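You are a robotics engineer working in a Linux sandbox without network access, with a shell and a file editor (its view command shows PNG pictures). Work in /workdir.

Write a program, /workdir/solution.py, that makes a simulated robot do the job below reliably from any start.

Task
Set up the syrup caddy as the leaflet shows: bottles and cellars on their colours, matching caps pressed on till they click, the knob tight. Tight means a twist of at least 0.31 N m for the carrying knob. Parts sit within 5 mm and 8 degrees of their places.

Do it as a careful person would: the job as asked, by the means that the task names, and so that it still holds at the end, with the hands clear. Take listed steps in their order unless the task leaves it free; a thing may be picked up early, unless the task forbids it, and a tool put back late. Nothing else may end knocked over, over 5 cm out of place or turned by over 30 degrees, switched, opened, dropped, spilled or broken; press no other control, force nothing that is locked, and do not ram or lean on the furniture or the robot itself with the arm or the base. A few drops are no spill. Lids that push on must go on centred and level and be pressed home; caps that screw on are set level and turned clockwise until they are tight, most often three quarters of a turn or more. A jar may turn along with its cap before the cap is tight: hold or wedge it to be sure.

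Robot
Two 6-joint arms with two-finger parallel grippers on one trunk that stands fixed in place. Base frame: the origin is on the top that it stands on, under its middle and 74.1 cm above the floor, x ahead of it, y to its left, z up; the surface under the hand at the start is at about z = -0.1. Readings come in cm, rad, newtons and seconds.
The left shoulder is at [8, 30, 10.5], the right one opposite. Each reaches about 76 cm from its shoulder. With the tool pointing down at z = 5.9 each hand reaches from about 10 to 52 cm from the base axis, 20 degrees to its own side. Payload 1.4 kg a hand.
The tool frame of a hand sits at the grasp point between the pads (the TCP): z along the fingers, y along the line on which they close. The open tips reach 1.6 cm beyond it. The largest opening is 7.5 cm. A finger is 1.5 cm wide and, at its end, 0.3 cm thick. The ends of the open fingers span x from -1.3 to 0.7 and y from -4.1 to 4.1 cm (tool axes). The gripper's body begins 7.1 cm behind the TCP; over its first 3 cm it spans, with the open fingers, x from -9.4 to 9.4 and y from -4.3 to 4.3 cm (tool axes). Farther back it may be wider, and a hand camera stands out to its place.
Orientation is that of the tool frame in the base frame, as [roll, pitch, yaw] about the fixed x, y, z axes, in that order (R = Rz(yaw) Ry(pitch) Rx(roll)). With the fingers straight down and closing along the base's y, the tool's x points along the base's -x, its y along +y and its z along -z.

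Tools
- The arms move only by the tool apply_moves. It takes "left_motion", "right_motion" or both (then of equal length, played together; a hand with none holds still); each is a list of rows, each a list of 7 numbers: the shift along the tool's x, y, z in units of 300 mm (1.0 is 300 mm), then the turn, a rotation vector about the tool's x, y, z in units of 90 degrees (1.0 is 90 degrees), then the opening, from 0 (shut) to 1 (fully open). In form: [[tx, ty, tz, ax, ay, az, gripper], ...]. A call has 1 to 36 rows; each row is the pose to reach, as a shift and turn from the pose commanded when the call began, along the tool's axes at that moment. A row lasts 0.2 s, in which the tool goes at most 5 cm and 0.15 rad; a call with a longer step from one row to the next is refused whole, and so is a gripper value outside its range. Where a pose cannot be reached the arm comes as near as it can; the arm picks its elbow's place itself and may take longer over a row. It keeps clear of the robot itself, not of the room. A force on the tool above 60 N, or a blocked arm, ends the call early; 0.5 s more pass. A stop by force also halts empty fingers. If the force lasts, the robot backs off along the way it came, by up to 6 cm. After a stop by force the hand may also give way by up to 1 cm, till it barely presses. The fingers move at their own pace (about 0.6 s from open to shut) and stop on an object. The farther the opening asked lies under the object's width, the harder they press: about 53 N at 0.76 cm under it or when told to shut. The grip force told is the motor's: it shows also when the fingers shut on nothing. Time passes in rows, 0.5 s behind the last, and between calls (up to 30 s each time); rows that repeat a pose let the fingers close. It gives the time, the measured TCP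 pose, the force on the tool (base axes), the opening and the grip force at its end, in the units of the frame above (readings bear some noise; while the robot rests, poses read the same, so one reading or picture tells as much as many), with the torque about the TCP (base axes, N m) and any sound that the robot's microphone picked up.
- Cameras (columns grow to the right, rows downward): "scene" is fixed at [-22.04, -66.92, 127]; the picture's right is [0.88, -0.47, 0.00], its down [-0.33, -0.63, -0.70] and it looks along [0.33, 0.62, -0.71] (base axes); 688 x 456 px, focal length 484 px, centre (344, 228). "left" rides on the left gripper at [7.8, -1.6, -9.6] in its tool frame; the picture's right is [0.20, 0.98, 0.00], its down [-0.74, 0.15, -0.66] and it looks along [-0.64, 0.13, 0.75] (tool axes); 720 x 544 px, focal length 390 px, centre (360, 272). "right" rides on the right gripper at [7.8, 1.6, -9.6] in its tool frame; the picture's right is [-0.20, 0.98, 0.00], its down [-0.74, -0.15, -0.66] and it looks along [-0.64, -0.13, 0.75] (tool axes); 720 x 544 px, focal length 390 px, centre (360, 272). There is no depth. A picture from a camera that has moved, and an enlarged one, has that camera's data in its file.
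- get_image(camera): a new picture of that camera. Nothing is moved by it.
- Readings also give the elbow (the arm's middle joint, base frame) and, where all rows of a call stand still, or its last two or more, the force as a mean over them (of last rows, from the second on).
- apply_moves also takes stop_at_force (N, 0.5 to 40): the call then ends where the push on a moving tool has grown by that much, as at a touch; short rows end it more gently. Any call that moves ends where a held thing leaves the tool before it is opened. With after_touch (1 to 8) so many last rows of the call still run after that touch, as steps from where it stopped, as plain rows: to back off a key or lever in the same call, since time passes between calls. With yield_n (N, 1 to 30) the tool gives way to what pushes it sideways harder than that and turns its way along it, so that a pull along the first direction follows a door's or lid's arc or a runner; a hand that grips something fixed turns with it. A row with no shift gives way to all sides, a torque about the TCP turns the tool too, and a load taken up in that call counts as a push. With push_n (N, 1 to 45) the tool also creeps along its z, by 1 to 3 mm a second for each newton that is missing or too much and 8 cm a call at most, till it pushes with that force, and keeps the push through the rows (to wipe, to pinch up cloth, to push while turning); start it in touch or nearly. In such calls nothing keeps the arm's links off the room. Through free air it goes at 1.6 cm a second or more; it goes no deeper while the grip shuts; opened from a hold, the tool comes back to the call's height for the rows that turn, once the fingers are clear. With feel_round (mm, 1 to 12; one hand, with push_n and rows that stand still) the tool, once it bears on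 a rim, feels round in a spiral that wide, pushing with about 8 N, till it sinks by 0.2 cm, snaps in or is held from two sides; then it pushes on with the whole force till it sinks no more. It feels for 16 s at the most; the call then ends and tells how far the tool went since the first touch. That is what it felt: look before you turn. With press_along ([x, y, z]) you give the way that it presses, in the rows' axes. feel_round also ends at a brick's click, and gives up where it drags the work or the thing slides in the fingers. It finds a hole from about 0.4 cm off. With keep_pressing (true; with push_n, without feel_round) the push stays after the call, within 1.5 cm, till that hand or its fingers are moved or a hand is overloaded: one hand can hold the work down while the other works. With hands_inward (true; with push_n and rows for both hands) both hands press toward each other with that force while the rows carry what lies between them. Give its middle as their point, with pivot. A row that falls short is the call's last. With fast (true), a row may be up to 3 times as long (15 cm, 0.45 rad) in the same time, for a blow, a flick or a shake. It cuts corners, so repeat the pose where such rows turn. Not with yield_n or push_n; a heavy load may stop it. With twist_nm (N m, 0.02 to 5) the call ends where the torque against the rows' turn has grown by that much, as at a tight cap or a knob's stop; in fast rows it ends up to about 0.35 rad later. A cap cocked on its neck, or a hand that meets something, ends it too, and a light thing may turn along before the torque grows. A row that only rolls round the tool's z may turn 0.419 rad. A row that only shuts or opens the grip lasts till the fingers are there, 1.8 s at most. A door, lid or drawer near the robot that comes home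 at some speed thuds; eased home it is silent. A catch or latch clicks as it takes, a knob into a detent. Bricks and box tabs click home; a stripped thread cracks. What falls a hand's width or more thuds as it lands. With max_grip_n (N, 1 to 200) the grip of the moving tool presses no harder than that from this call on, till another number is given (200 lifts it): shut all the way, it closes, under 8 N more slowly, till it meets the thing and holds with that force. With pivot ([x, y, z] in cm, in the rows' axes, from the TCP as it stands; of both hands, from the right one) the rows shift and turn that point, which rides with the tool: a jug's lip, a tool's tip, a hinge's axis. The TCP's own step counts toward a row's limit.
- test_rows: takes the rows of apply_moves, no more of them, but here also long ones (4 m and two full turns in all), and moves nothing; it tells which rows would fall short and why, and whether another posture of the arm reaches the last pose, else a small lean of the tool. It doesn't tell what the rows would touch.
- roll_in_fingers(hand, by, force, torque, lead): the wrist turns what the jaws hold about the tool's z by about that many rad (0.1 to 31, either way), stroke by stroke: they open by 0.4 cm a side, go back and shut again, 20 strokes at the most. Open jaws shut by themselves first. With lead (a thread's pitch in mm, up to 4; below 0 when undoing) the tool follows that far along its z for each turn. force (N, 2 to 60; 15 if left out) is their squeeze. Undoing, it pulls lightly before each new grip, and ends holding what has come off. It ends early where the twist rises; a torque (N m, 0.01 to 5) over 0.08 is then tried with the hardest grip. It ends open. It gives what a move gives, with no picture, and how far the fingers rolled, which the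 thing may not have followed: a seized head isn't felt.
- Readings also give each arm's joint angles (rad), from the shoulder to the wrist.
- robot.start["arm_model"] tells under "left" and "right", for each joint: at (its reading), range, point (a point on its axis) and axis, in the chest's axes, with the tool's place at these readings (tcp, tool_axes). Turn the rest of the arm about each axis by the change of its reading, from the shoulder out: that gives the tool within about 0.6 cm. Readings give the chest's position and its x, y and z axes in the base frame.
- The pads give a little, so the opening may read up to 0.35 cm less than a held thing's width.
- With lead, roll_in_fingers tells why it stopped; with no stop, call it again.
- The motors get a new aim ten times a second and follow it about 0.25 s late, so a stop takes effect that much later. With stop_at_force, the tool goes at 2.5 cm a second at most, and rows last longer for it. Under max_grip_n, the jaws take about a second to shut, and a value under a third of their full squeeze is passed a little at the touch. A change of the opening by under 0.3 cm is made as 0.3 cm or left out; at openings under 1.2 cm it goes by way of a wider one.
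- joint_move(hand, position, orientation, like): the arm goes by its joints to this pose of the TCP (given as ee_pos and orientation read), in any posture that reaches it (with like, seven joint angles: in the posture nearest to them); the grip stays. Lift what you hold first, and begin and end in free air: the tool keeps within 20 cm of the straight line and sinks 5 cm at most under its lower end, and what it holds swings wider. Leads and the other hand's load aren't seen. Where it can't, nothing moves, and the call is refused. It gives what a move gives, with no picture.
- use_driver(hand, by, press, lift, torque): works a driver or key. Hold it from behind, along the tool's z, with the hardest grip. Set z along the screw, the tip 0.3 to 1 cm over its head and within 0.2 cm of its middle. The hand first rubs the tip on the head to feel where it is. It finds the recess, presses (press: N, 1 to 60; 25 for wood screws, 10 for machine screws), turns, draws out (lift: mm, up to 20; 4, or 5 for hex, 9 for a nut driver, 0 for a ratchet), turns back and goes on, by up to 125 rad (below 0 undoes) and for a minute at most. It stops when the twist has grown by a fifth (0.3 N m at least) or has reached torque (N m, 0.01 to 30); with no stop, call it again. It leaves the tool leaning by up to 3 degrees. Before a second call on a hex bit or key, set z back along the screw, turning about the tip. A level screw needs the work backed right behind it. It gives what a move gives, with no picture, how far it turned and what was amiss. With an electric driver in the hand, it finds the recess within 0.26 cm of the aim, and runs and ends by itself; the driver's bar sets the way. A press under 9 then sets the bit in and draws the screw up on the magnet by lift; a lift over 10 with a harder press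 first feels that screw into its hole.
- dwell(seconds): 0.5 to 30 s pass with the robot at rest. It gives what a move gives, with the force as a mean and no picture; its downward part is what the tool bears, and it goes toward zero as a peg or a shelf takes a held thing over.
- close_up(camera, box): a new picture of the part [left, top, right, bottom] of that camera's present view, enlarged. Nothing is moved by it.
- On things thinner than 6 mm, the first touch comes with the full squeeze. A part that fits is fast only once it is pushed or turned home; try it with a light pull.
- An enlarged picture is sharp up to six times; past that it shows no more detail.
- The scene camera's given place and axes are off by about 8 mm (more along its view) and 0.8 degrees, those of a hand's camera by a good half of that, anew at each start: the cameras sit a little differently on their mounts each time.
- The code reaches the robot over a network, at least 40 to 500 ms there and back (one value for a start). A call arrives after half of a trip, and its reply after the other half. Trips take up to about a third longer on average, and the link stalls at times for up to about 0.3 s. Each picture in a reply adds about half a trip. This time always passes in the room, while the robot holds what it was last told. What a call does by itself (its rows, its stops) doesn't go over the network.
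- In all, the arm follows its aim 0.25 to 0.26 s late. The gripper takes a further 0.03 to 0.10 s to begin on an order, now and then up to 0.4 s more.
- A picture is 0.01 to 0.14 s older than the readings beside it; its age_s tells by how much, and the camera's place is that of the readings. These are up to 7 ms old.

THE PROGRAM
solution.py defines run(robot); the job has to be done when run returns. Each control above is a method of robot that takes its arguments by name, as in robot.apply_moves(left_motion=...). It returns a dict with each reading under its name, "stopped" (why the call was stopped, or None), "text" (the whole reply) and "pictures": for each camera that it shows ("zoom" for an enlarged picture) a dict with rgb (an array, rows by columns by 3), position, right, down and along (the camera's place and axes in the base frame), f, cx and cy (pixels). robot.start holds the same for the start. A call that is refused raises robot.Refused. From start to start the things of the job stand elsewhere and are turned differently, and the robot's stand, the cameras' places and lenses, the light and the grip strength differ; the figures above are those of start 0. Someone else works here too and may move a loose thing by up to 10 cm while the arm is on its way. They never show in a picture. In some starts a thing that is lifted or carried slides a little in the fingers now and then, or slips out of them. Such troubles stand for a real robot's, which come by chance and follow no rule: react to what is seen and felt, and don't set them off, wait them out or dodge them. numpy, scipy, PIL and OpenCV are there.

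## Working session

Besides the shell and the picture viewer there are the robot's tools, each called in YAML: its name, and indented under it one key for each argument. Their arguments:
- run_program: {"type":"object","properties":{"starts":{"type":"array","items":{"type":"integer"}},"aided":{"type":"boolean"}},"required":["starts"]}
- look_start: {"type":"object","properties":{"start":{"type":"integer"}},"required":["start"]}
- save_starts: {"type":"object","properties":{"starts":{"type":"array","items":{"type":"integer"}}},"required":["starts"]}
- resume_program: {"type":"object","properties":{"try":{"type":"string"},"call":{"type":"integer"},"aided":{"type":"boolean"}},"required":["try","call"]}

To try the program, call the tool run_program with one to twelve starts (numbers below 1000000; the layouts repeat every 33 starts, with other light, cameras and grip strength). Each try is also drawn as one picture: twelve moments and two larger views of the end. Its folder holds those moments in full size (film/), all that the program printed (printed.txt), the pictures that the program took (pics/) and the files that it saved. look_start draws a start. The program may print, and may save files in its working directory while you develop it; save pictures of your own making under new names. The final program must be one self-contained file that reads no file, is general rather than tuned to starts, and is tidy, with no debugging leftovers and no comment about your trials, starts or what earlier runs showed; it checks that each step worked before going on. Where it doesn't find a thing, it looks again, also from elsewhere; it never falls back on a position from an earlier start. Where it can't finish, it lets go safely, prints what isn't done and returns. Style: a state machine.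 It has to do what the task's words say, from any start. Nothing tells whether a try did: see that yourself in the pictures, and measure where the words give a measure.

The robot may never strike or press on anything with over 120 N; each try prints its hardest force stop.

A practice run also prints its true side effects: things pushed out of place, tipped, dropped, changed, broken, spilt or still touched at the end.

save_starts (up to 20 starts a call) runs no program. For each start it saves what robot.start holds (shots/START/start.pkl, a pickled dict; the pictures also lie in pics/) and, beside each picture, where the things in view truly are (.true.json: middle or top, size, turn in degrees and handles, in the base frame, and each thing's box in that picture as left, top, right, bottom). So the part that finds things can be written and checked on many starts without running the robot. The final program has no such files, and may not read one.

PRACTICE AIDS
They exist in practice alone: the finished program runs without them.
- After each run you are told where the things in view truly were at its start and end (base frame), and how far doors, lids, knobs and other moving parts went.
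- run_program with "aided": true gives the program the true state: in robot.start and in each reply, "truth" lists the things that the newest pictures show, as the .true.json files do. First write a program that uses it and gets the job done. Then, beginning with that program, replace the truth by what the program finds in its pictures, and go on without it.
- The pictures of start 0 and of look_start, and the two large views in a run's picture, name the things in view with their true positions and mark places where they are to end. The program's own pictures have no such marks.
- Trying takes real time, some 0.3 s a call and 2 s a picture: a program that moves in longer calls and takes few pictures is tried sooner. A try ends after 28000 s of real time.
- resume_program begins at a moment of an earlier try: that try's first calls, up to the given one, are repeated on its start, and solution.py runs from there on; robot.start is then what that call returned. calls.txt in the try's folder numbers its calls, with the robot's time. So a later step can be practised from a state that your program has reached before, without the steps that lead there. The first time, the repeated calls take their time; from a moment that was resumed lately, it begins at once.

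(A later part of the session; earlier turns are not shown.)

```bash
cd /workdir/dev; cat p6_plan.py
```

```text
from p5_arm import *  # DEV


# ---------------------------------------------------------------- planning

class Step:
    """One part of the leaflet: its seat in the frame of the part that takes it, and how it gets there."""

    def __init__(self, name, mate, seat, gates, play, grips, slide=0.0, finish=None):
        self.name, self.mate, self.seat = name, mate, shift(*seat)
        # The heights over the seat at which it meets its mate, and at which it has only so much play.
        self.mouth, self.gate, self.play = gates[0] - seat[2], gates[-1] - seat[2], play
        self.grips = grips      # height and width of each way to hold it, and the side if that matters
        self.slide = slide      # how far it may slide down the post by itself
        self.finish = finish    # how it is fastened on its seat: "screw" or "press"


POST = (POST_TOP, POST_SHOULDER)
SYRUPS = ("green", "blue", "red", "yellow")
STEPS = [
    Step("short spacer", "caddy", (0, 0, 0), POST, 0.06, [(1.6, 2.6), (2.1, 2.6)], slide=7.0),
    Step("guide plate", "caddy", (0, 0, SHORT_SPACER), POST, 0.04, [(2.0, 2.6)], slide=4.0),
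    *[Step(colour + " cellar", "guide plate", (*SPOTS[colour], -SHORT_SPACER), [PLATE_THICKNESS], 0.12,
           [(4.9, 3.0), (6.6, 2.85)]) for colour in ("black", "white")],
    Step("long spacer", "caddy", (0, 0, SHORT_SPACER + PLATE_HUB), POST, 0.06, [(4.5, 2.6)], slide=2.0),
    Step("knob", "caddy", (0, 0, KNOB_SEAT), [POST_TOP], 0.06, [(2.7, 3.6)], finish="screw"),
    *[Step(colour + " bottle", "guide plate", (*SPOTS[colour], -SHORT_SPACER), [PLATE_THICKNESS, -0.1], 0.1,
           [(6.0, 4.6), (9.1, 2.95)]) for colour in SYRUPS],
    *[Step(colour + " cap", colour + " bottle", (0, 0, CAP_SEAT), [BOTTLE_HEIGHT], 0.08,
           [(1.2, 3.8), (1.6, 3.8)], finish="press") for colour in SYRUPS],
    Step("sign", "caddy", (0, SLOT_Y, 0), [SLOT_TOP], 0.08, [(6.2, 0.4, 0), (6.9, 0.4, 0), (6.2, 6.0, 90)]),
]

HOVER = 1.0         # how far over its first gate a part is lined up
SLACK = 1.5         # how much wider than a part the fingers open
STROKE = 60 * DEG   # how far the knob is turned with one grip
SIGN_LEAN = 7 * DEG
WRIST_MOTOR = np.array([-6.6, 0.0, 0.0])    # how far it stands out from the wrist's centre
CAMERA_BACK = np.array([1.2, 0.0, -3.4])    # how far the camera reaches back from its lens


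def grip_pose(height, yaw, tilt, short):
    """The tool in the frame of a thing that it holds at this height, with the pads so far short of its axis."""
    return turn(2, yaw) @ shift(x=-short * np.sign(tilt), z=height) @ hand_turn(0, tilt) @ shift(*-PAD)


class Grasp:
    """How an arm takes a part and sets it in: the tool's poses in the part's frame and in its seat's."""

    def __init__(self, score, arm=None, width=None, taking=None, setting=None, clear=None, slide=None):
        self.score, self.arm, self.width, self.taking, self.setting = score, arm, width, taking, setting
        self.clear = clear      # the rise that takes the open fingers clear of the part
        self.slide = slide      # the height over the seat at which the fingers have to let go
        self.relay = None       # where the part is to be set down on the way, for another grasp
        self.tried = []         # where it was to be set down before


def capsule(a, b, radius):
    """An obstacle round a stretch: the corners of its box, and a function for the distance from it."""
    return np.minimum(a, b) - radius, np.maximum(a, b) + radius, lambda points: from_stretch(points, a, b) - radius


def column(pose, radius, top):
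    """The room round a pose where a thing may be. It counts as a narrow gap, so that an arm can get out of it."""
    def distance(points):
        away = np.maximum(np.linalg.norm(points[:, :2] - pose[:2, 3], axis=1) - radius, points[:, 2] - top)
        return np.maximum(away, 0.94 + 0.06 * away)

    return np.r_[pose[:2, 3] - radius, 0], np.r_[pose[:2, 3] + radius, top], distance


def outside(edges, points):
    """How far the points lie outside a convex outline on the table."""
    return (points[:, :2] @ edges[:, :2].T + edges[:, 2]).max(1)


def body(shape, pose):
    """A shape as an obstacle."""
    corners = apply(pose, shape.corners)
    return corners.min(0), corners.max(0), lambda points: shape.distance(apply(inverse(pose), points))


class Planner:
    """Finds postures and paths that keep clear of the things, the other arm and what stands round them."""

    FAR = 4.0       # clearances beyond this are all alike

    def __init__(self, scene, arms, start):
        self.scene, self.arms = scene, arms
        self.random = np.random.default_rng(0)
        self.views = {arm: View(start["pictures"][arm.hand]) for arm in arms}
        # Until the table is surveyed the hands stay high and near: planes, with the allowed side positive.
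        self.walls = np.array([(0, 0, 1, -16.5), (-1, 0, 0, 42), (0, -1, 0, 46), (0, 1, 0, 48)], float)
        self.footprints = collections.defaultdict(list)     # where things have stood, by the rim of their tray
        self.stands = collections.defaultdict(list)         # the poses in which round parts stood there
        self.trays, self.bare = {}, []                      # the trays' outlines; other points of the ground
        self.yard = None                                    # the outline round the arms' feet and all the things
        self.parked = {}                                    # the posture in which each arm waits
        self.barred = {arm: [] for arm in arms}             # postures at which an arm was stopped on its way
        self.failed = collections.defaultdict(list)         # for each step, the grasps that ran into trouble

    def fence(self):
        """Keep to the room over the things: the leaflet stands behind them, and anything may lie beside them."""
        for thing in self.scene.resting():
            corners = apply(thing.pose, thing.shape.corners)
            strayed = not thing.placed and (thing.pose[2, 3] < TRAY_FLOOR / 2 or thing.toppled())
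            propped = thing.pose[2, 3] > thing.rest + 0.6 or lean_of(thing.pose) > 7 * DEG
            rim = None if thing.placed or strayed or propped else thing.rim
            self.footprints[rim].extend(corners[:, :2])
            if strayed:
                self.bare.append(np.r_[corners[:, :2].mean(0), corners[:, 2].min()])
            elif rim and not thing.shape.symmetry and not self.trays:
                self.stands[rim].append(upright(thing.pose, TRAY_FLOOR))
        everything = np.vstack(list(self.footprints.values()))
        edges = ConvexHull(everything).equations
        behind = [np.r_[-x, -y, 0.36, 2.5 - offset] / 1.06 for x, y, offset in edges if x > 0.8]
        self.walls = np.array(behind + [(0, -1, 0, max(46, everything[:, 1].max() + 14)),
                                        (0, 1, 0, max(48, 16 - everything[:, 1].min()))])
        self.trays = {rim: ConvexHull(points).equations for rim, points in self.footprints.items() if rim}
        self.yard = ConvexHull(np.vstack([everything] + [arm.chain.foot[:2] for arm in self.arms])).equations

    def ground(self, points):
        """How high the ground may be: a tray's floor among its things, its rim round them, cloths farther out."""
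        if self.yard is None:
            return 0.0
        heights = [np.interp(outside(edges, points), (0.1, 0.4, 5, 12), (TRAY_FLOOR, rim, rim, 5))
                   for rim, edges in self.trays.items()]
        heights += [np.interp(np.hypot(*(points - spot).T[:2]), (5, 13), (spot[2], 5)) for spot in self.bare]
        return np.min(heights + [np.interp(outside(self.yard, points), (0, 7), (max(TRAY_RIMS), 5))], 0)

    def obstacles(self, ignore):
        """The walls, the ground and the things; a thing that is not where it was may be anywhere near there."""
        far = np.full(3, 999)
        found = [(-far, far, lambda points: (self.walls[:, :3] @ points.T + self.walls[:, 3:]).min(0)),
                 (-far, np.r_[far[:2], 3], lambda points: points[:, 2] - self.ground(points) + 0.6)]
        found += [body(thing.shape, thing.pose) for thing in self.scene.resting() if thing is not ignore]
        found += [column(thing.last_seen, 10 + thing.shape.high[0], thing.shape.high[2] + 1.5)
                  for thing in self.scene.missing() if thing.last_seen is not None]
        return found + [column(thing.pose, 10 + thing.shape.high[0], thing.shape.high[2] + thing.pose[2, 3])
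                        for thing in self.scene.assembly() if self.scene.adrift]

    def robot_parts(self, arm, parked):
        """The trunk, the arms' feet and the other arm, each with the berth that the robot gives it."""
        found = [capsule((0, 0, 0), (-20, 0, 50), 5.3), capsule((0, 0, 0), (0, 0, 0), 7.3)]
        for other in self.arms:
            foot = other.chain.foot
            found += [capsule(foot + (0, -9, 0.3), foot + (0, 9, 0.3), 5.1),
                      capsule(foot, foot + 9 * UP, 5.0 if other is arm else 7.0)]
            if other is not arm:
                *joints, tool = other.chain.frames(self.parked[other] if parked else other.aim)
                at = [frame[:3, 3] for frame in joints] + list(apply(tool, [(-3.5, 0, -6), (8.6, 0, -10.5)]))
                found += [capsule(at[0], at[1], 10.5), capsule(at[1], at[2], 10.0), capsule(at[2], at[3], 8.0),
                          capsule(at[3], at[5], 5.5), capsule(at[4], at[4], 11.0),
                          capsule(at[3], apply(joints[3], WRIST_MOTOR), 7.0)]
        return found

    def hand(self, arm, opening, spacing):
        """Spheres (x, y, z, radius) in the tool frame that cover the hand with its motor, camera and load."""
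        skin = hand_shape(round(opening or max(arm.width(), arm.opening), 1)).skin(spacing)
        if arm.load and not opening:
            skin = np.vstack([skin, apply(arm.load_pose, arm.load.shape.skin(spacing))])
        camera = apply(arm.model.mount, (0, 0, -1.1))
        return np.vstack([np.linspace((-4.4, 0, -10, 2.9), (-4.4, 0, -17.5, 2.9), 4), np.r_[camera, 1.9],
                          np.linspace((-1.5, 0, -12, 1), np.r_[camera, 1], 6), np.c_[skin, np.zeros(len(skin))]])

    def gaps(self, frames, hand, obstacles):
        """The least gaps between the obstacles and the forearm, wrist and hand."""
        elbow, pitch, centre = (frame[:, :3, 3] for frame in frames[1:4])
        points = np.hstack([apply(frames[4], hand[:, :3]), np.linspace(pitch, elbow, 6, False, axis=1),
                            np.linspace(centre, pitch, 2, False, axis=1),
                            apply(frames[3], [WRIST_MOTOR / 2, WRIST_MOTOR])])
        radii, gaps = np.r_[hand[:, 3], np.full(10, 3.8)], np.full(len(points), self.FAR)
        planar = points.swapaxes(1, 2).copy()
        lows, highs = planar - (radii + self.FAR), planar + (radii + self.FAR)
        low, high = lows.min(2), highs.max(2)
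        for lowest, highest, distance in obstacles:
            poses = np.flatnonzero(((low < highest) & (high > lowest)).all(1))
            near = ((lows[poses] < highest[:, None]) & (highs[poses] > lowest[:, None])).all(1)
            if near.any():
                away = np.full(near.shape, np.inf)
                away[near] = distance(points[poses][near])
                gaps[poses] = np.minimum(gaps[poses], (away - radii).min(1))
        return gaps

    def own_gaps(self, arm, q, opening=None):
        """The least gaps to the robot itself, which goes by its readings. The wrist cannot pass over the foot."""
        frames, hand = arm.chain.frames(q), self.hand(arm, opening, 3.0)
        upper_arm = from_stretch(apply(frames[4], hand[:, :3]), frames[0][:, None, :3, 3], frames[1][:, None, :3, 3])
        shoulder = np.linalg.norm(apply(frames[4], arm.model.mount[:3, 3] + CAMERA_BACK) - frames[0][:, :3, 3], axis=1)
        ahead = (turn(2, -q[:, 0]) @ shift(*-arm.chain.foot) @ frames[3])[:, 0, 3]
        return np.min([self.gaps(frames, hand, self.robot_parts(arm, parked=bool(opening))),
                       (upper_arm - hand[:, 3]).min(1) - 4.4, shoulder - 5.7, ahead]
                      + [0.25 * joint_distance(q, barred) for barred in self.barred[arm]], 0)

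    def clearance(self, arm, q, opening=None, ignore=None):
        """The least gap round the arm at each of these joint angles.

        With an opening given, it is for a later time, when the hand is empty and the other arm is parked."""
        hand, obstacles = self.hand(arm, opening, 1.1), self.obstacles(ignore)
        gaps = [np.minimum(self.gaps(arm.model.frames(batch), hand, obstacles), self.own_gaps(arm, batch, opening))
                for batch in np.array_split(np.reshape(q, (-1, 6)), np.size(q) // 900 + 1)]
        return np.concatenate(gaps).reshape(np.shape(q)[:-1])

    def rise(self, arm, height, pace=1.5):
        """Go straight up, as far as the joints and the robot's body allow; gives the reason if it was stopped."""
        path = arm.line(arm.model.tool(arm.aim), 0, height)
        path = path + arm.aim - path[0]
        room = np.c_[arm.model.room(path), self.own_gaps(arm, path) - 0.5]
        allowed = np.cumprod((room[1:] > np.minimum(room[0], 0)).all(1)).sum()
        return arm.play(arm.rows(path[:allowed + 1], pace))

    def route(self, arm, goal):
        """Joint angles from the arm's aim to the goal, or None. Free ways branch out from both ends till two meet."""
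        ends = np.array([arm.aim, goal])
        least = self.clearance(arm, ends)
        least = np.minimum(0.8 * least, least - 0.1)

        def advance(way, q):
            """The way, carried on straight towards q for as long as it keeps its berth, which narrows at the ends."""
            leg = np.linspace(way[-1], q, int(joint_distance(way[-1], q) / 1.5) + 2)[1:]
            for part in np.array_split(leg, len(leg) // 10 + 1):
                needed = (least + 0.02 * berth ** 2 * joint_distance(part[:, None], ends)).min(1)
                free = self.clearance(arm, part) >= np.minimum(needed, berth)
                way = np.vstack([way, part[:np.cumprod(free).sum()]])
                if not free.all():
                    break
            return way

        def branch(ways, q):
            stem = ways[joint_distance(np.array([way[-1] for way in ways]), q).argmin()]
            way = advance(stem, q)
            ways += [way] if len(way) > len(stem) else []
            return way

        trees, lifts = [[q[None]] for q in ends], [list(arm.line(arm.model.tool(q), 16, 4)[::4]) + [q] for q in ends]
        for k, berth in enumerate(np.repeat((2.2, 1.6, 1.0), (200, 400, 1200))):
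            ways, lift = trees[k % 2], lifts[k % 2]
            near = ways[self.random.integers(len(ways))][-1] + self.random.normal(0, 8, 6) / JOINT_LEVERS
            own = branch(ways, arm.chain.within(lift.pop() if lift else near, 0.08))
            other = branch(trees[1 - k % 2], own[-1])
            if (other[-1] == own[-1]).all():
                break
        else:
            return None
        path = np.vstack([own, other[-2::-1]])[::-1 if k % 2 else 1]
        for shares in [(0, 1), *np.sort(self.random.uniform(-0.2, 1.2, (min(3 * k, 80), 2)).clip(0, 1))]:
            a, b = np.round(np.multiply(shares, len(path) - 1)).astype(int)
            shortcut = advance(path[:a + 1], path[b])
            if (shortcut[-1] == path[b]).all():
                path = np.vstack([shortcut, path[b + 1:]])
        return path[1:]

    def try_travel(self, arm, goal):
        """Go to the goal if there is a way. An arm that is stopped backs off, and shuns that posture from then on."""
        start, path = arm.aim, self.route(arm, goal)
        if path is None:
            return False
        gaps = ndimage.minimum_filter1d(self.clearance(arm, path), 3)
        stop = arm.play(arm.rows(path, np.clip(1.3 * gaps, 1.0, 4.0)))
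        if stop and not (arm.load and arm.dropped()):
            self.barred[arm].append(arm.aim)
            self.scene.adrift |= bool(self.trays and arm.reply["stopped"])
            gone = joint_distance(path, arm.aim).argmin()
            arm.play(arm.rows(np.vstack([start, path[:gone]])[:-6:-1], 1.0))
        if stop:
            raise Trouble(stop)
        if np.abs(arm.lag()).max() > arm.FREE_LAG:
            trace("LAGS", arm.lag() / DEG)  # DEV
            arm.restate_aim()
            arm.move([goal], 1.0)
        return True

    def travel(self, arm, goal):
        if arm.chain.room(goal) < -0.02 or not self.try_travel(arm, goal):
            raise Trouble("there is no free way for the %s arm" % arm.hand)

    def park(self, arm):
        """Draw the arm back and swing it out of the other one's way."""
        outward = np.sign(arm.chain.foot[1]) * np.linspace(50, -20, 8) * DEG
        poses = shift(*arm.chain.foot) @ turn(2, outward) @ shift(19, 0, 23) @ hand_turn(0, 25 * DEG)
        postures = arm.chain.solve(poses)
        self.parked[arm] = postures[np.minimum(self.clearance(arm, postures), 2.5).argmax()]
        if np.abs(self.parked[arm] - arm.aim).max() > 0.1:
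            self.travel(arm, self.parked[arm])
        if arm.astray:
            arm.restate_aim()

    def sight(self, arm, cameras, points, distance, normal=UP):
        """How well each camera pose shows each point of a surface, as far as the hand leaves the view free."""
        view, local = self.views[arm], apply(inverse(cameras), points)
        free = view.free((hand_shape(round(arm.width(), 1)), inverse(arm.model.eye()), 0.4))
        uv = np.clip(view.project(local), 0, view.size - 1).astype(int)
        shown = free[uv[..., 1], uv[..., 0]] * view.inside(uv, 15)
        away = np.linalg.norm(local, axis=-1)
        steep = np.abs((cameras[:, None, :3, 3] - points) @ normal) / away
        return shown * np.minimum(distance / away, 1) ** 2 * np.clip(steep / 0.7, 0, 1) ** 2

    def look(self, arm, points, weights, distance, earlier, normal=UP):
        """Take a shot of as much of the points as can be, from another side than the earlier shots."""
        postures = self.random.uniform((-1.9, -1.2, 0.5, 0.6, -1.0, -1.9), (1.9, 1.0, 2.6, 1.45, 1.0, 1.9), (90000, 6))
        tools = arm.chain.forward(postures + arm.model.errors[:6])
        within = ((tools[:, :, 3] @ self.walls.T).min(1) > 3.5) & (np.abs(tools[:, 2, 3] - 19) < 11)
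        postures, cameras = postures[within], tools[within] @ arm.model.mount
        merit = 1 - 0.0012 * joint_distance(postures, arm.aim)
        for shot in earlier:
            apart = (cameras - shot.camera()) ** 2
            merit *= 1 - 0.35 * (np.exp(-apart[:, :, 3].sum(1) / 200) + np.exp(-apart[:, :, :3].sum((1, 2)) / 2))
        some = points[self.random.choice(len(points), 24, p=weights / weights.sum())]
        order = np.argsort(-merit * self.sight(arm, cameras, some, distance, normal).sum(1))[:300]
        order = order[(self.clearance(arm, postures[order]) > 2.2) & (arm.model.room(postures[order]) > 0.03)][:25]
        cameras = arm.model.tool(postures[order]) @ arm.model.eye()
        scores = [merit[k] * (sight * self.scene.unhidden(camera[:3, 3], points)) @ weights
                  for k, camera, sight in zip(order, cameras, self.sight(arm, cameras, points, distance, normal))]
        for k in np.argsort(scores)[::-1][:3]:
            if scores[k] > 0 and self.try_travel(arm, postures[order[k]]):
                return arm.shoot()
        raise Trouble("the %s hand's camera cannot get a view" % arm.hand)

    def rate(self, arm, poses, heights, opening, thing):
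        """How well the open hand can stand at each height over each pose."""
        q = arm.model.joints_for(shift(z=heights) @ poses[..., None, :, :])
        room = arm.model.room(q)
        gaps, usable = np.full(room.shape, -9.0), room.min(-1) > 0.02
        if usable.any():
            gaps[usable] = self.clearance(arm, q[usable], opening, thing)
        return (np.interp(gaps, (-9, 0.2, 0.3, 0.7, 1.5), (-99, -10, -2, -0.4, 0)) + 3 * np.minimum(room - 0.12, 0)
                + 0.7 * np.minimum(q[..., 2] + arm.chain.bend - 0.9, 0) - np.abs(q[..., 4:]) @ (0.3, 0.04))

    def firmness(self, arm, poses, opening):
        """How well the soft arm can press down at each pose, for which it has to aim far beyond it."""
        q, score = arm.model.joints_for(poses).reshape(-1, 6), 0
        for force in (20, 32, 45):
            aims = arm.pressing(q, force)
            spare = np.min([self.own_gaps(arm, aims, opening) / 20, arm.chain.room(aims) + 0.04,
                            arm.MOST_LAG - np.abs(aims - q).max(1)], 0)
            score += np.interp(spare, (0.0, 0.06), (-1.3, 0))
        return score.reshape(poses.shape[:-2])

    def screened(self, arm, poses, point):
        """How much the things on the caddy stand between the hand's camera, at each pose, and a point."""
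        cameras = apply(poses, arm.model.mount[:3, 3])[..., None, :]
        sight = point + np.linspace(0.15, 0.8, 8)[:, None] * (cameras - point)
        gaps = [thing.shape.distance(apply(inverse(thing.pose), sight)) for thing in self.scene.assembly()]
        return np.interp(np.min(gaps, (0, -1)), (0, 1.5), (0.8, 0))

    def grasp(self, step, thing, seat):
        """The best way to take a thing and set it on this seat."""
        best = Grasp(-99)
        tilts, short, rock = np.arange(-40, 54, 4) * DEG, 0.0, 0.0
        awkward = np.interp(tilts / DEG, (-40, -12, -4, 10, 52), (3.0, 1.5, 0.25, 0.0, 0.75))
        if thing.toppled():     # a flat part is taken with the very tips; a round one rocks upright by itself
            tilts = np.outer((-1, 1), np.arange(-27, 29, 5) * DEG + (lean_of(thing.pose) + lean_of(seat)) / 2).ravel()
            short, awkward = max(1.0 - thing.shape.high[1], 0), 0 * tilts
            rock = np.sign(tilts) * 10 * DEG * seat[2, 2] * (not thing.shape.symmetry)
        symmetry = 2 * np.pi if thing.placed else thing.shape.symmetry
        for (rank, (height, width, *side)), arm in itertools.product(enumerate(step.grips), self.arms):
            if best.score > -0.5 * rank:
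                break
            yaws = (side[0] + np.array([0, 180]) if side else np.arange(0, 360, 7.5)) * DEG
            grips = grip_pose(height, yaws, tilts[:, None], short)
            sets = grip_pose(height, yaws, (tilts - rock)[:, None], short)
            clear = thing.shape.high[2] - height + 2.0
            heights = np.linspace(0, step.mouth + HOVER, int(step.mouth / 1.5) + 3)
            taking = self.rate(arm, thing.pose @ grips, np.linspace(0, clear, 4), width + SLACK, thing).min(-1)
            taking -= 20 * np.maximum(np.abs((thing.pose @ grips)[..., 2, 1]) - 0.12, 0)    # the pads close level
            if taking.max() < max(best.score, -9):
                continue
            setting = self.rate(arm, seat @ sets, heights, width + SLACK, thing)
            setting = np.minimum.accumulate(setting[..., ::-1], -1)[..., ::-1] - 0.08 * heights
            setting = setting[..., heights <= step.slide]
            slides, setting = heights[setting.argmax(-1)], setting.max(-1)
            if step.finish == "screw":
                setting = np.min([np.roll(setting, k, 1) for k in range(round(STROKE / yaws[1]) + 1)], 0)
            if step.finish == "press":
                setting += self.firmness(arm, seat @ grips, width) * (1.0 if thing.placed else 0.3)
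            if step.seat[:2, 3].any() and not thing.placed:
                lined_up = shift(z=heights[-1]) @ seat
                setting -= self.screened(arm, lined_up @ grips, apply(lined_up, thing.shape.middle))
            for failed in self.failed[step.name]:
                taking -= 0.7 * (failed.arm is arm) * np.exp(-((grips - failed.taking) ** 2).sum((2, 3)) / 0.4)
                setting -= 0.7 * (failed.arm is arm) * np.exp(-((grips - failed.setting) ** 2).sum((2, 3)) / 0.4)
            scores = taking[:, :, None] + setting[:, None, :] - awkward[:, None, None] - 0.5 * rank
            if symmetry:
                scores -= 99 * (np.abs(wrap(yaws[:, None] - yaws, symmetry)) > 0.01)
            t, a, b = np.unravel_index(scores.argmax(), scores.shape)
            if scores[t, a, b] > best.score:
                best = Grasp(scores[t, a, b], arm, width, grips[t, a], sets[t, b], clear, slides[t, b])
                best.note = '%s rank %d score %.2f tilt %d take %.2f set %.2f slide %.1f' % (arm.hand, rank, best.score, round(tilts[t] / DEG), taking[t, a], setting[t, b], slides[t, b])  # DEV
        return best

    def fits(self, thing, pose):
        """Whether a part has room at this pose, on its tray's floor or on the bare table well away from the trays."""
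        corners = apply(pose, thing.shape.skin(1.1))
        away = {rim: outside(edges, corners) for rim, edges in self.trays.items()}
        level = away[thing.rim].max() < 0.3 if corners[:, 2].min() > TRAY_FLOOR / 2 else np.min([*away.values()]) > 6
        return level and all(other.shape.distance(apply(inverse(other.pose), corners)).min() > 1.2
                             for other in self.scene.resting() if other is not thing)

    def free_spots(self, thing):
        """Places to stand a part: where others stood on its tray, and on the table in front of the caddy."""
        table = np.array(list(itertools.product(np.arange(17, 45, 3), np.arange(-40, 41, 4), [0.0])))
        away = np.min([outside(edges, table) for edges in self.trays.values()], 0)
        merit = np.minimum(away, 12) - 0.4 * np.linalg.norm(table - self.scene.caddy.pose[:3, 3] + (15, 0, 0), axis=1)
        spots = [shift(*table[k]) for k in np.argsort(-merit) if outside(self.yard, table[[k]]) < 0]
        spots = list(itertools.islice((spot for spot in spots if self.fits(thing, spot)), 4))
        self.bare += [spot[:3, 3] for spot in spots]
        return [pose for pose in self.stands[thing.rim] if self.fits(thing, pose)] + spots

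    def landing(self, grasp, spot, tool):
        """A spot for the part in the fingers, with the tool's pose for it: these, unless they are hard to get to."""
        arm, thing = grasp.arm, grasp.arm.load
        corners = apply(spot, thing.shape.corners)
        turns = turn(2, np.arange(0, 360, 15) * DEG) @ shift(*-corners[:, :2].mean(0), -corners[:, 2].min())
        motions = [place @ turned for place in self.free_spots(thing) for turned in turns]
        motions = np.array([np.eye(4)] + [motion for motion in motions if self.fits(thing, motion @ spot)])
        scores = self.rate(arm, motions @ tool, np.arange(4.0), grasp.width + SLACK, thing).min(-1)
        scores[0] += 3
        for tried in grasp.tried:
            scores -= 5 * (np.linalg.norm((motions @ spot - tried)[:, :2, 3], axis=1) < 2)
        motion = motions[scores.argmax()]
        trace("landing", scores.argmax(), scores.max(), scores[0], (motion @ spot)[:3, 3])  # DEV
        grasp.tried.append(motion @ spot)
        return motion @ spot, motion @ tool

    def relay(self, step, thing, spot):
        """The best way to take a thing and set it down at this pose."""
        if not self.fits(thing, spot):
            return Grasp(-99)
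        grips = step.grips[-1:] if thing.shape.symmetry else step.grips
        if thing.toppled():
            grips = grips[:1] + [(height, *grips[0][1:]) for height in np.arange(grips[0][0] - 1.5, 1.4, -1.5)]
        grasp = self.grasp(Step(step.name, None, (0, 0, 0), [1.0], 0.0, grips), thing, spot)
        grasp.relay = spot
        return grasp

    def ways(self, thing):
        """The poses by which a part may go on, None being its seat. A round one that has toppled is first stood up."""
        flat, toppled = bool(thing.shape.symmetry), thing.toppled()
        if flat or not toppled:
            yield [None]
        if thing.placed or flat and not toppled:
            return
        spots, turns = self.free_spots(thing), turn(2, np.arange(0, 180 if flat else 1, 22.5) * DEG)
        for spot, turned in itertools.product(spots, turns):
            yield [spot @ turned] if toppled else [spot, None]
        for spot, yaw, turned in itertools.product(spots if toppled else [], (270, 225, 315, 180, 0), turns[::2]):
            yield [spot @ turn(2, yaw * DEG) @ thing.lying(), spot @ turned]

    def plan(self, step, thing):
        """The first grasp of a good way for a part. If there is none, the part has to be looked for anew."""
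        seat = thing.pose if thing.placed else self.scene.things[step.mate].pose @ step.seat
        best, mark = Grasp(-7), thing.mark
        for stops in self.ways(thing):
            grasps = []
            for stop in stops:
                grasps.append(self.grasp(step, thing, seat) if stop is None else self.relay(step, thing, stop))
                grasps[0].score = min(grasps[0].score, grasps[-1].score - 1.5 * (len(stops) - 1))
                if stop is None or grasps[0].score < best.score:
                    break
                thing.rests_at(stop, 0.1, 1)
            best, thing.mark = max(best, grasps[0], key=lambda grasp: grasp.score), mark
            if best.score > -3:
                break
        if not best.arm:
            thing.lose(thing.pose)
            raise Trouble("no hand can take the %s to its place" % thing.name)
        return best
```

```bash
cd /workdir/dev; cat p5_arm.py; cat build.py; cat mont.py; ls
```

```text
from p4_scene import *  # DEV


# ---------------------------------------------------------------- the arms

class Trouble(Exception):
    """A step did not work; the job looks at the table again and goes on from what it finds."""


class Moved(Trouble):
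    """Something is no longer where it was seen."""


class Arm:
    """Moves one arm by its joint angles, and knows what it holds."""

    ROW_UNITS = np.r_[[30.0] * 3, [np.pi / 2] * 3]
    STIFFNESS = np.array([80.0, 80.0, 80.0, 10.0, 10.0, 10.0])  # N m per rad
    FREE_LAG = 0.055                                            # in free air no joint trails its aim by more
    MOST_LAG = 0.37                                             # a joint that trails its aim by more is blocked
    SIDESTEP = np.array([0.6, 0, 0, 0, 0.8, 0.8]) * DEG         # takes up the friction of the level joints

    def __init__(self, robot, hand, model):
        self.robot, self.hand, self.model, self.chain = robot, hand, model, model.chain
        self.reply = robot.start
        self.aim, self.astray = self.joints(), True     # the joint angles commanded; whether they are only a guess
        self.opening = FULL_OPENING
        self.load, self.load_pose = None, None          # the thing in the fingers, and its pose in the tool frame
        self.news = ""                                  # all that the robot has told since the last part was taken

    def joints(self):
        return self.chain.solve(read_pose(self.reply, self.hand))

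    def lag(self):
        return self.aim - self.joints()

    def tool(self):
        return self.model.tool(self.joints(), self.lag())

    def width(self):
        return self.reply[self.hand + "_gripper_width"]

    def force(self): return np.array(self.reply[self.hand + "_force"])  # DEV
    def twist(self):
        """The torque (N m) with which a clockwise turn about the vertical is resisted."""
        return self.reply[self.hand + "_ft_torque"][2]

    def clicked(self):
        return "snap" in self.news or "click" in self.news

    def dropped(self):
        return "left the tool" in self.news

    def shoot(self):
        picture = self.robot.get_image(camera=self.hand)["pictures"][self.hand]
        keep(self, picture)  # DEV
        return Shot(picture, self.model, self.aim, self.width())

    def play(self, path, **options):
        """Command these joint angles, a row each; gives the reason if the robot ended the motion early."""
        path = self.chain.within(path, 0.003)
        while len(path):
            moves = to_vector(inverse(self.chain.forward(self.aim)) @ self.chain.forward(path[:36]))
            count = np.argmax(np.r_[np.linalg.norm(moves[:, 3:], axis=1) > 2.7, True])
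            rows = np.c_[moves[:count] / self.ROW_UNITS, np.full(count, self.opening / FULL_OPENING)]
            self.reply = self.robot.apply_moves(**{self.hand + "_motion": rows.tolist()}, **options)
            heard(self)  # DEV
            self.news += self.reply["text"]
            if self.reply["stopped"] or "out of reach" in self.reply["text"]:
                self.aim, self.astray = self.joints(), True
                return self.reply["stopped"] or "the %s arm fell short" % self.hand
            self.aim, path = path[count - 1], path[count:]
        return None

    def rows(self, nodes, pace):
        """Rows from the present aim through the nodes, at most pace cm a row, easing in and out."""
        nodes = np.vstack([self.aim, nodes])
        at = np.linspace(0, len(nodes) - 1, 8 * len(nodes) - 7)
        dense = np.array([np.interp(at, np.arange(len(nodes)), joint) for joint in nodes.T]).T
        poses = self.chain.forward(dense)
        moves = to_vector(inverse(poses[:-1]) @ poses[1:])
        length = np.maximum(np.linalg.norm(moves[:, :3], axis=1), 30 * np.linalg.norm(moves[:, 3:], axis=1)) + 1e-6
        gone = np.cumsum(length) - length / 2
        pace = np.minimum(np.repeat(np.broadcast_to(pace, len(nodes) - 1), 8), 4.0)
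        rows = np.r_[0, np.cumsum(length / np.minimum(pace, np.sqrt(0.1 + 2 * np.minimum(gone, length.sum() - gone))))]
        ticks = np.linspace(0, rows[-1], int(rows[-1]) + 2)[1:]
        return np.array([np.interp(ticks, rows, joint) for joint in dense.T]).T

    def move(self, nodes, pace):
        stop = self.play(self.rows(nodes, pace))
        if stop:
            raise Trouble(stop)

    def line(self, T, start, end):
        """The joint angles along a vertical line, from so far above T to so far above it."""
        return self.model.joints_for(shift(z=np.linspace(start, end, int(abs(end - start)) + 2)) @ T)

    def pressing(self, path, force):
        """The aims at which the soft joints follow the path while the pads press down with this force.

        Near the arm's foot they press a little outwards too, which keeps the aim clear of it."""
        nudged = np.asarray(path)[:, None] + np.vstack([np.zeros(6), 1e-4 * np.eye(6)])
        x, y, z = np.moveaxis(apply(self.chain.forward(nudged), PAD) - self.chain.foot, -1, 0)
        metres = (np.hypot(x, y) * np.interp(np.hypot(x, y)[:, :1], (11, 19), (0.2, 0)) - z) / 100
        return path + force * (metres[:, 1:] - metres[:, :1]) / 1e-4 / self.STIFFNESS

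    def restate_aim(self):
        """After a stop the robot's aim is not known exactly: give it anew, in free air."""
        q = self.chain.within(self.joints(), 0.03)
        T = self.chain.forward(q)
        self.reply = self.robot.joint_move(hand=self.hand, position=T[:3, 3].tolist(),
                                           orientation=Rotation.from_matrix(T[:3, :3]).as_euler("xyz").tolist(),
                                           like=self.reply[self.hand + "_joint angles"])
        heard(self)  # DEV
        self.aim, self.astray = q, False

    def miss(self, T, point):
        return apply(self.tool(), point) - apply(T, point)

    def settle(self, T, point, tolerance, tries=5):
        """Come down to T, always the same way, till the point on the tool is where it should be on the level."""
        path, lag = self.line(T, 0.7, 0), np.zeros(6)
        for k in range(tries):
            miss = self.miss(T, point)
            trace("   settle", miss, self.lag() / DEG)  # DEV
            if np.hypot(*miss[:2]) < tolerance and abs(miss[2]) < 0.2:
                break
            if k and np.linalg.norm(miss) > 1.2:
                raise Trouble("something is in the %s hand's way" % self.hand)
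            lag += (np.clip(self.lag(), -0.1, 0.1) - lag) / max(k, 1)
            self.move(np.vstack([path[0] + self.SIDESTEP, path[-1]]) + lag, (0.7, 0.3))

    def open(self, opening):
        self.opening, self.load = min(opening, FULL_OPENING), None
        if self.play([self.aim]):
            self.restate_aim()

    def grip(self, width, force):
        self.opening = max(width - 1.0, 0.0)
        self.play([self.aim] * 3, max_grip_n=force)
"""build.py [final | dev [resume RUN CALL] [extra.py]]"""
import sys,glob,re,base64,zlib,os
os.chdir(os.path.dirname(os.path.abspath(__file__)))
args=sys.argv[1:]; final=args[:1]==['final']
out=[]
for f in sorted(glob.glob('p[0-9]_*.py')):
    lines=[l for l in open(f).read().split('\n') if not re.match(r'from p\d_\w+ import',l)]
    if final: lines=[l for l in lines if not l.rstrip().endswith('# DEV')]
    out.append('\n'.join(lines).strip('\n'))
src='\n\n\n'.join(out)+'\n'
if not final:
    src+='\n'+open('devtools.py').read()+'\nCKPT=None\n'
    if 'resume' in args:
        k=args.index('resume'); a,_,b=args[k+1].partition(':'); run=glob.glob('../runs/%03d_start%s'%(int(a),b or '*'))[0]
        src+='CKPT=%r\n'%base64.b64encode(zlib.compress(open('%s/ckpt_%04d.pkl'%(run,int(args[k+2])),'rb').read()))
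        print('try',os.path.basename(run),'call',args[k+2])
    src+='''
STOP=%r
def experiment(job,label): job.work(getattr(job,label))
def run(robot):
    robot=Counting(robot)
    if CKPT: job,label=restore(zlib.decompress(base64.b64decode(CKPT)),robot,globals())
    else:
        pickle.dump({k:v for k,v in robot.start.items()},open('start.pkl','wb')); job,label=Job(robot),'begin'
    try: experiment(job,label)
    except Exception:
        import traceback; trace(traceback.format_exc()); raise
'''%next((a[5:] for a in args if a.startswith('stop=')),'-')
    for a in args:
        if a.endswith('.py'): src+=open(a).read()
compile(src,'solution.py','exec')
open('../solution.py','w').write(src); print(len(src.split('\n')),'lines')
import sys,cv2,numpy as np
def mont(ims,cols,w=None):
    if w: ims=[cv2.resize(i,(w,int(i.shape[0]*w/i.shape[1])),interpolation=cv2.INTER_AREA) for i in ims]
    H=max(i.shape[0] for i in ims);W=max(i.shape[1] for i in ims)
    ims=[np.pad(i,((0,H-i.shape[0]),(0,W-i.shape[1]),(0,0))) for i in ims]
    while len(ims)%cols: ims.append(np.zeros_like(ims[0]))
    return np.vstack([np.hstack(ims[i:i+cols]) for i in range(0,len(ims),cols)])
if __name__=='__main__':
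    out,cols,w=sys.argv[1],int(sys.argv[2]),int(sys.argv[3])
    ims=[]
    for f in sys.argv[4:]:
        i=cv2.imread(f); cv2.putText(i,f.split('/')[-1][:-4],(4,18),0,.6,(0,255,255),2); ims.append(i)
    cv2.imwrite(out,mont(ims,cols,w))
build.py
common.py
devtools.py
ed.py
env.sh
judge.py
mock.py
mont.py
old
p0_geom.py
p1_shapes.py
p2_vision.py
p3_calib.py
p4_scene.py
p5_arm.py
p6_plan.py
p7_job.py
replay.py
rt.py
shapecal.py
show.py
summ.py
t1.py
t10.py
t11.py
t2.py
t3.py
t4.py
t5.py
t6.py
t7.py
t8.py
t9.py
tr.sh
x1.py
x2.py
x3.py
x4.py
x_drop.py
x_topple.py
```

```bash
cd /workdir/runs/062_start25/pics; python /workdir/dev/mont.py /tmp/m25.png 4 480 704_right.png 706_right.png 712_right.png 719_right.png 721_right.png 727_right.png 730_right.png 791_left.png 794_left.png 796_left.png 800_right.png 803_right.png
```

```text
(no output)
```

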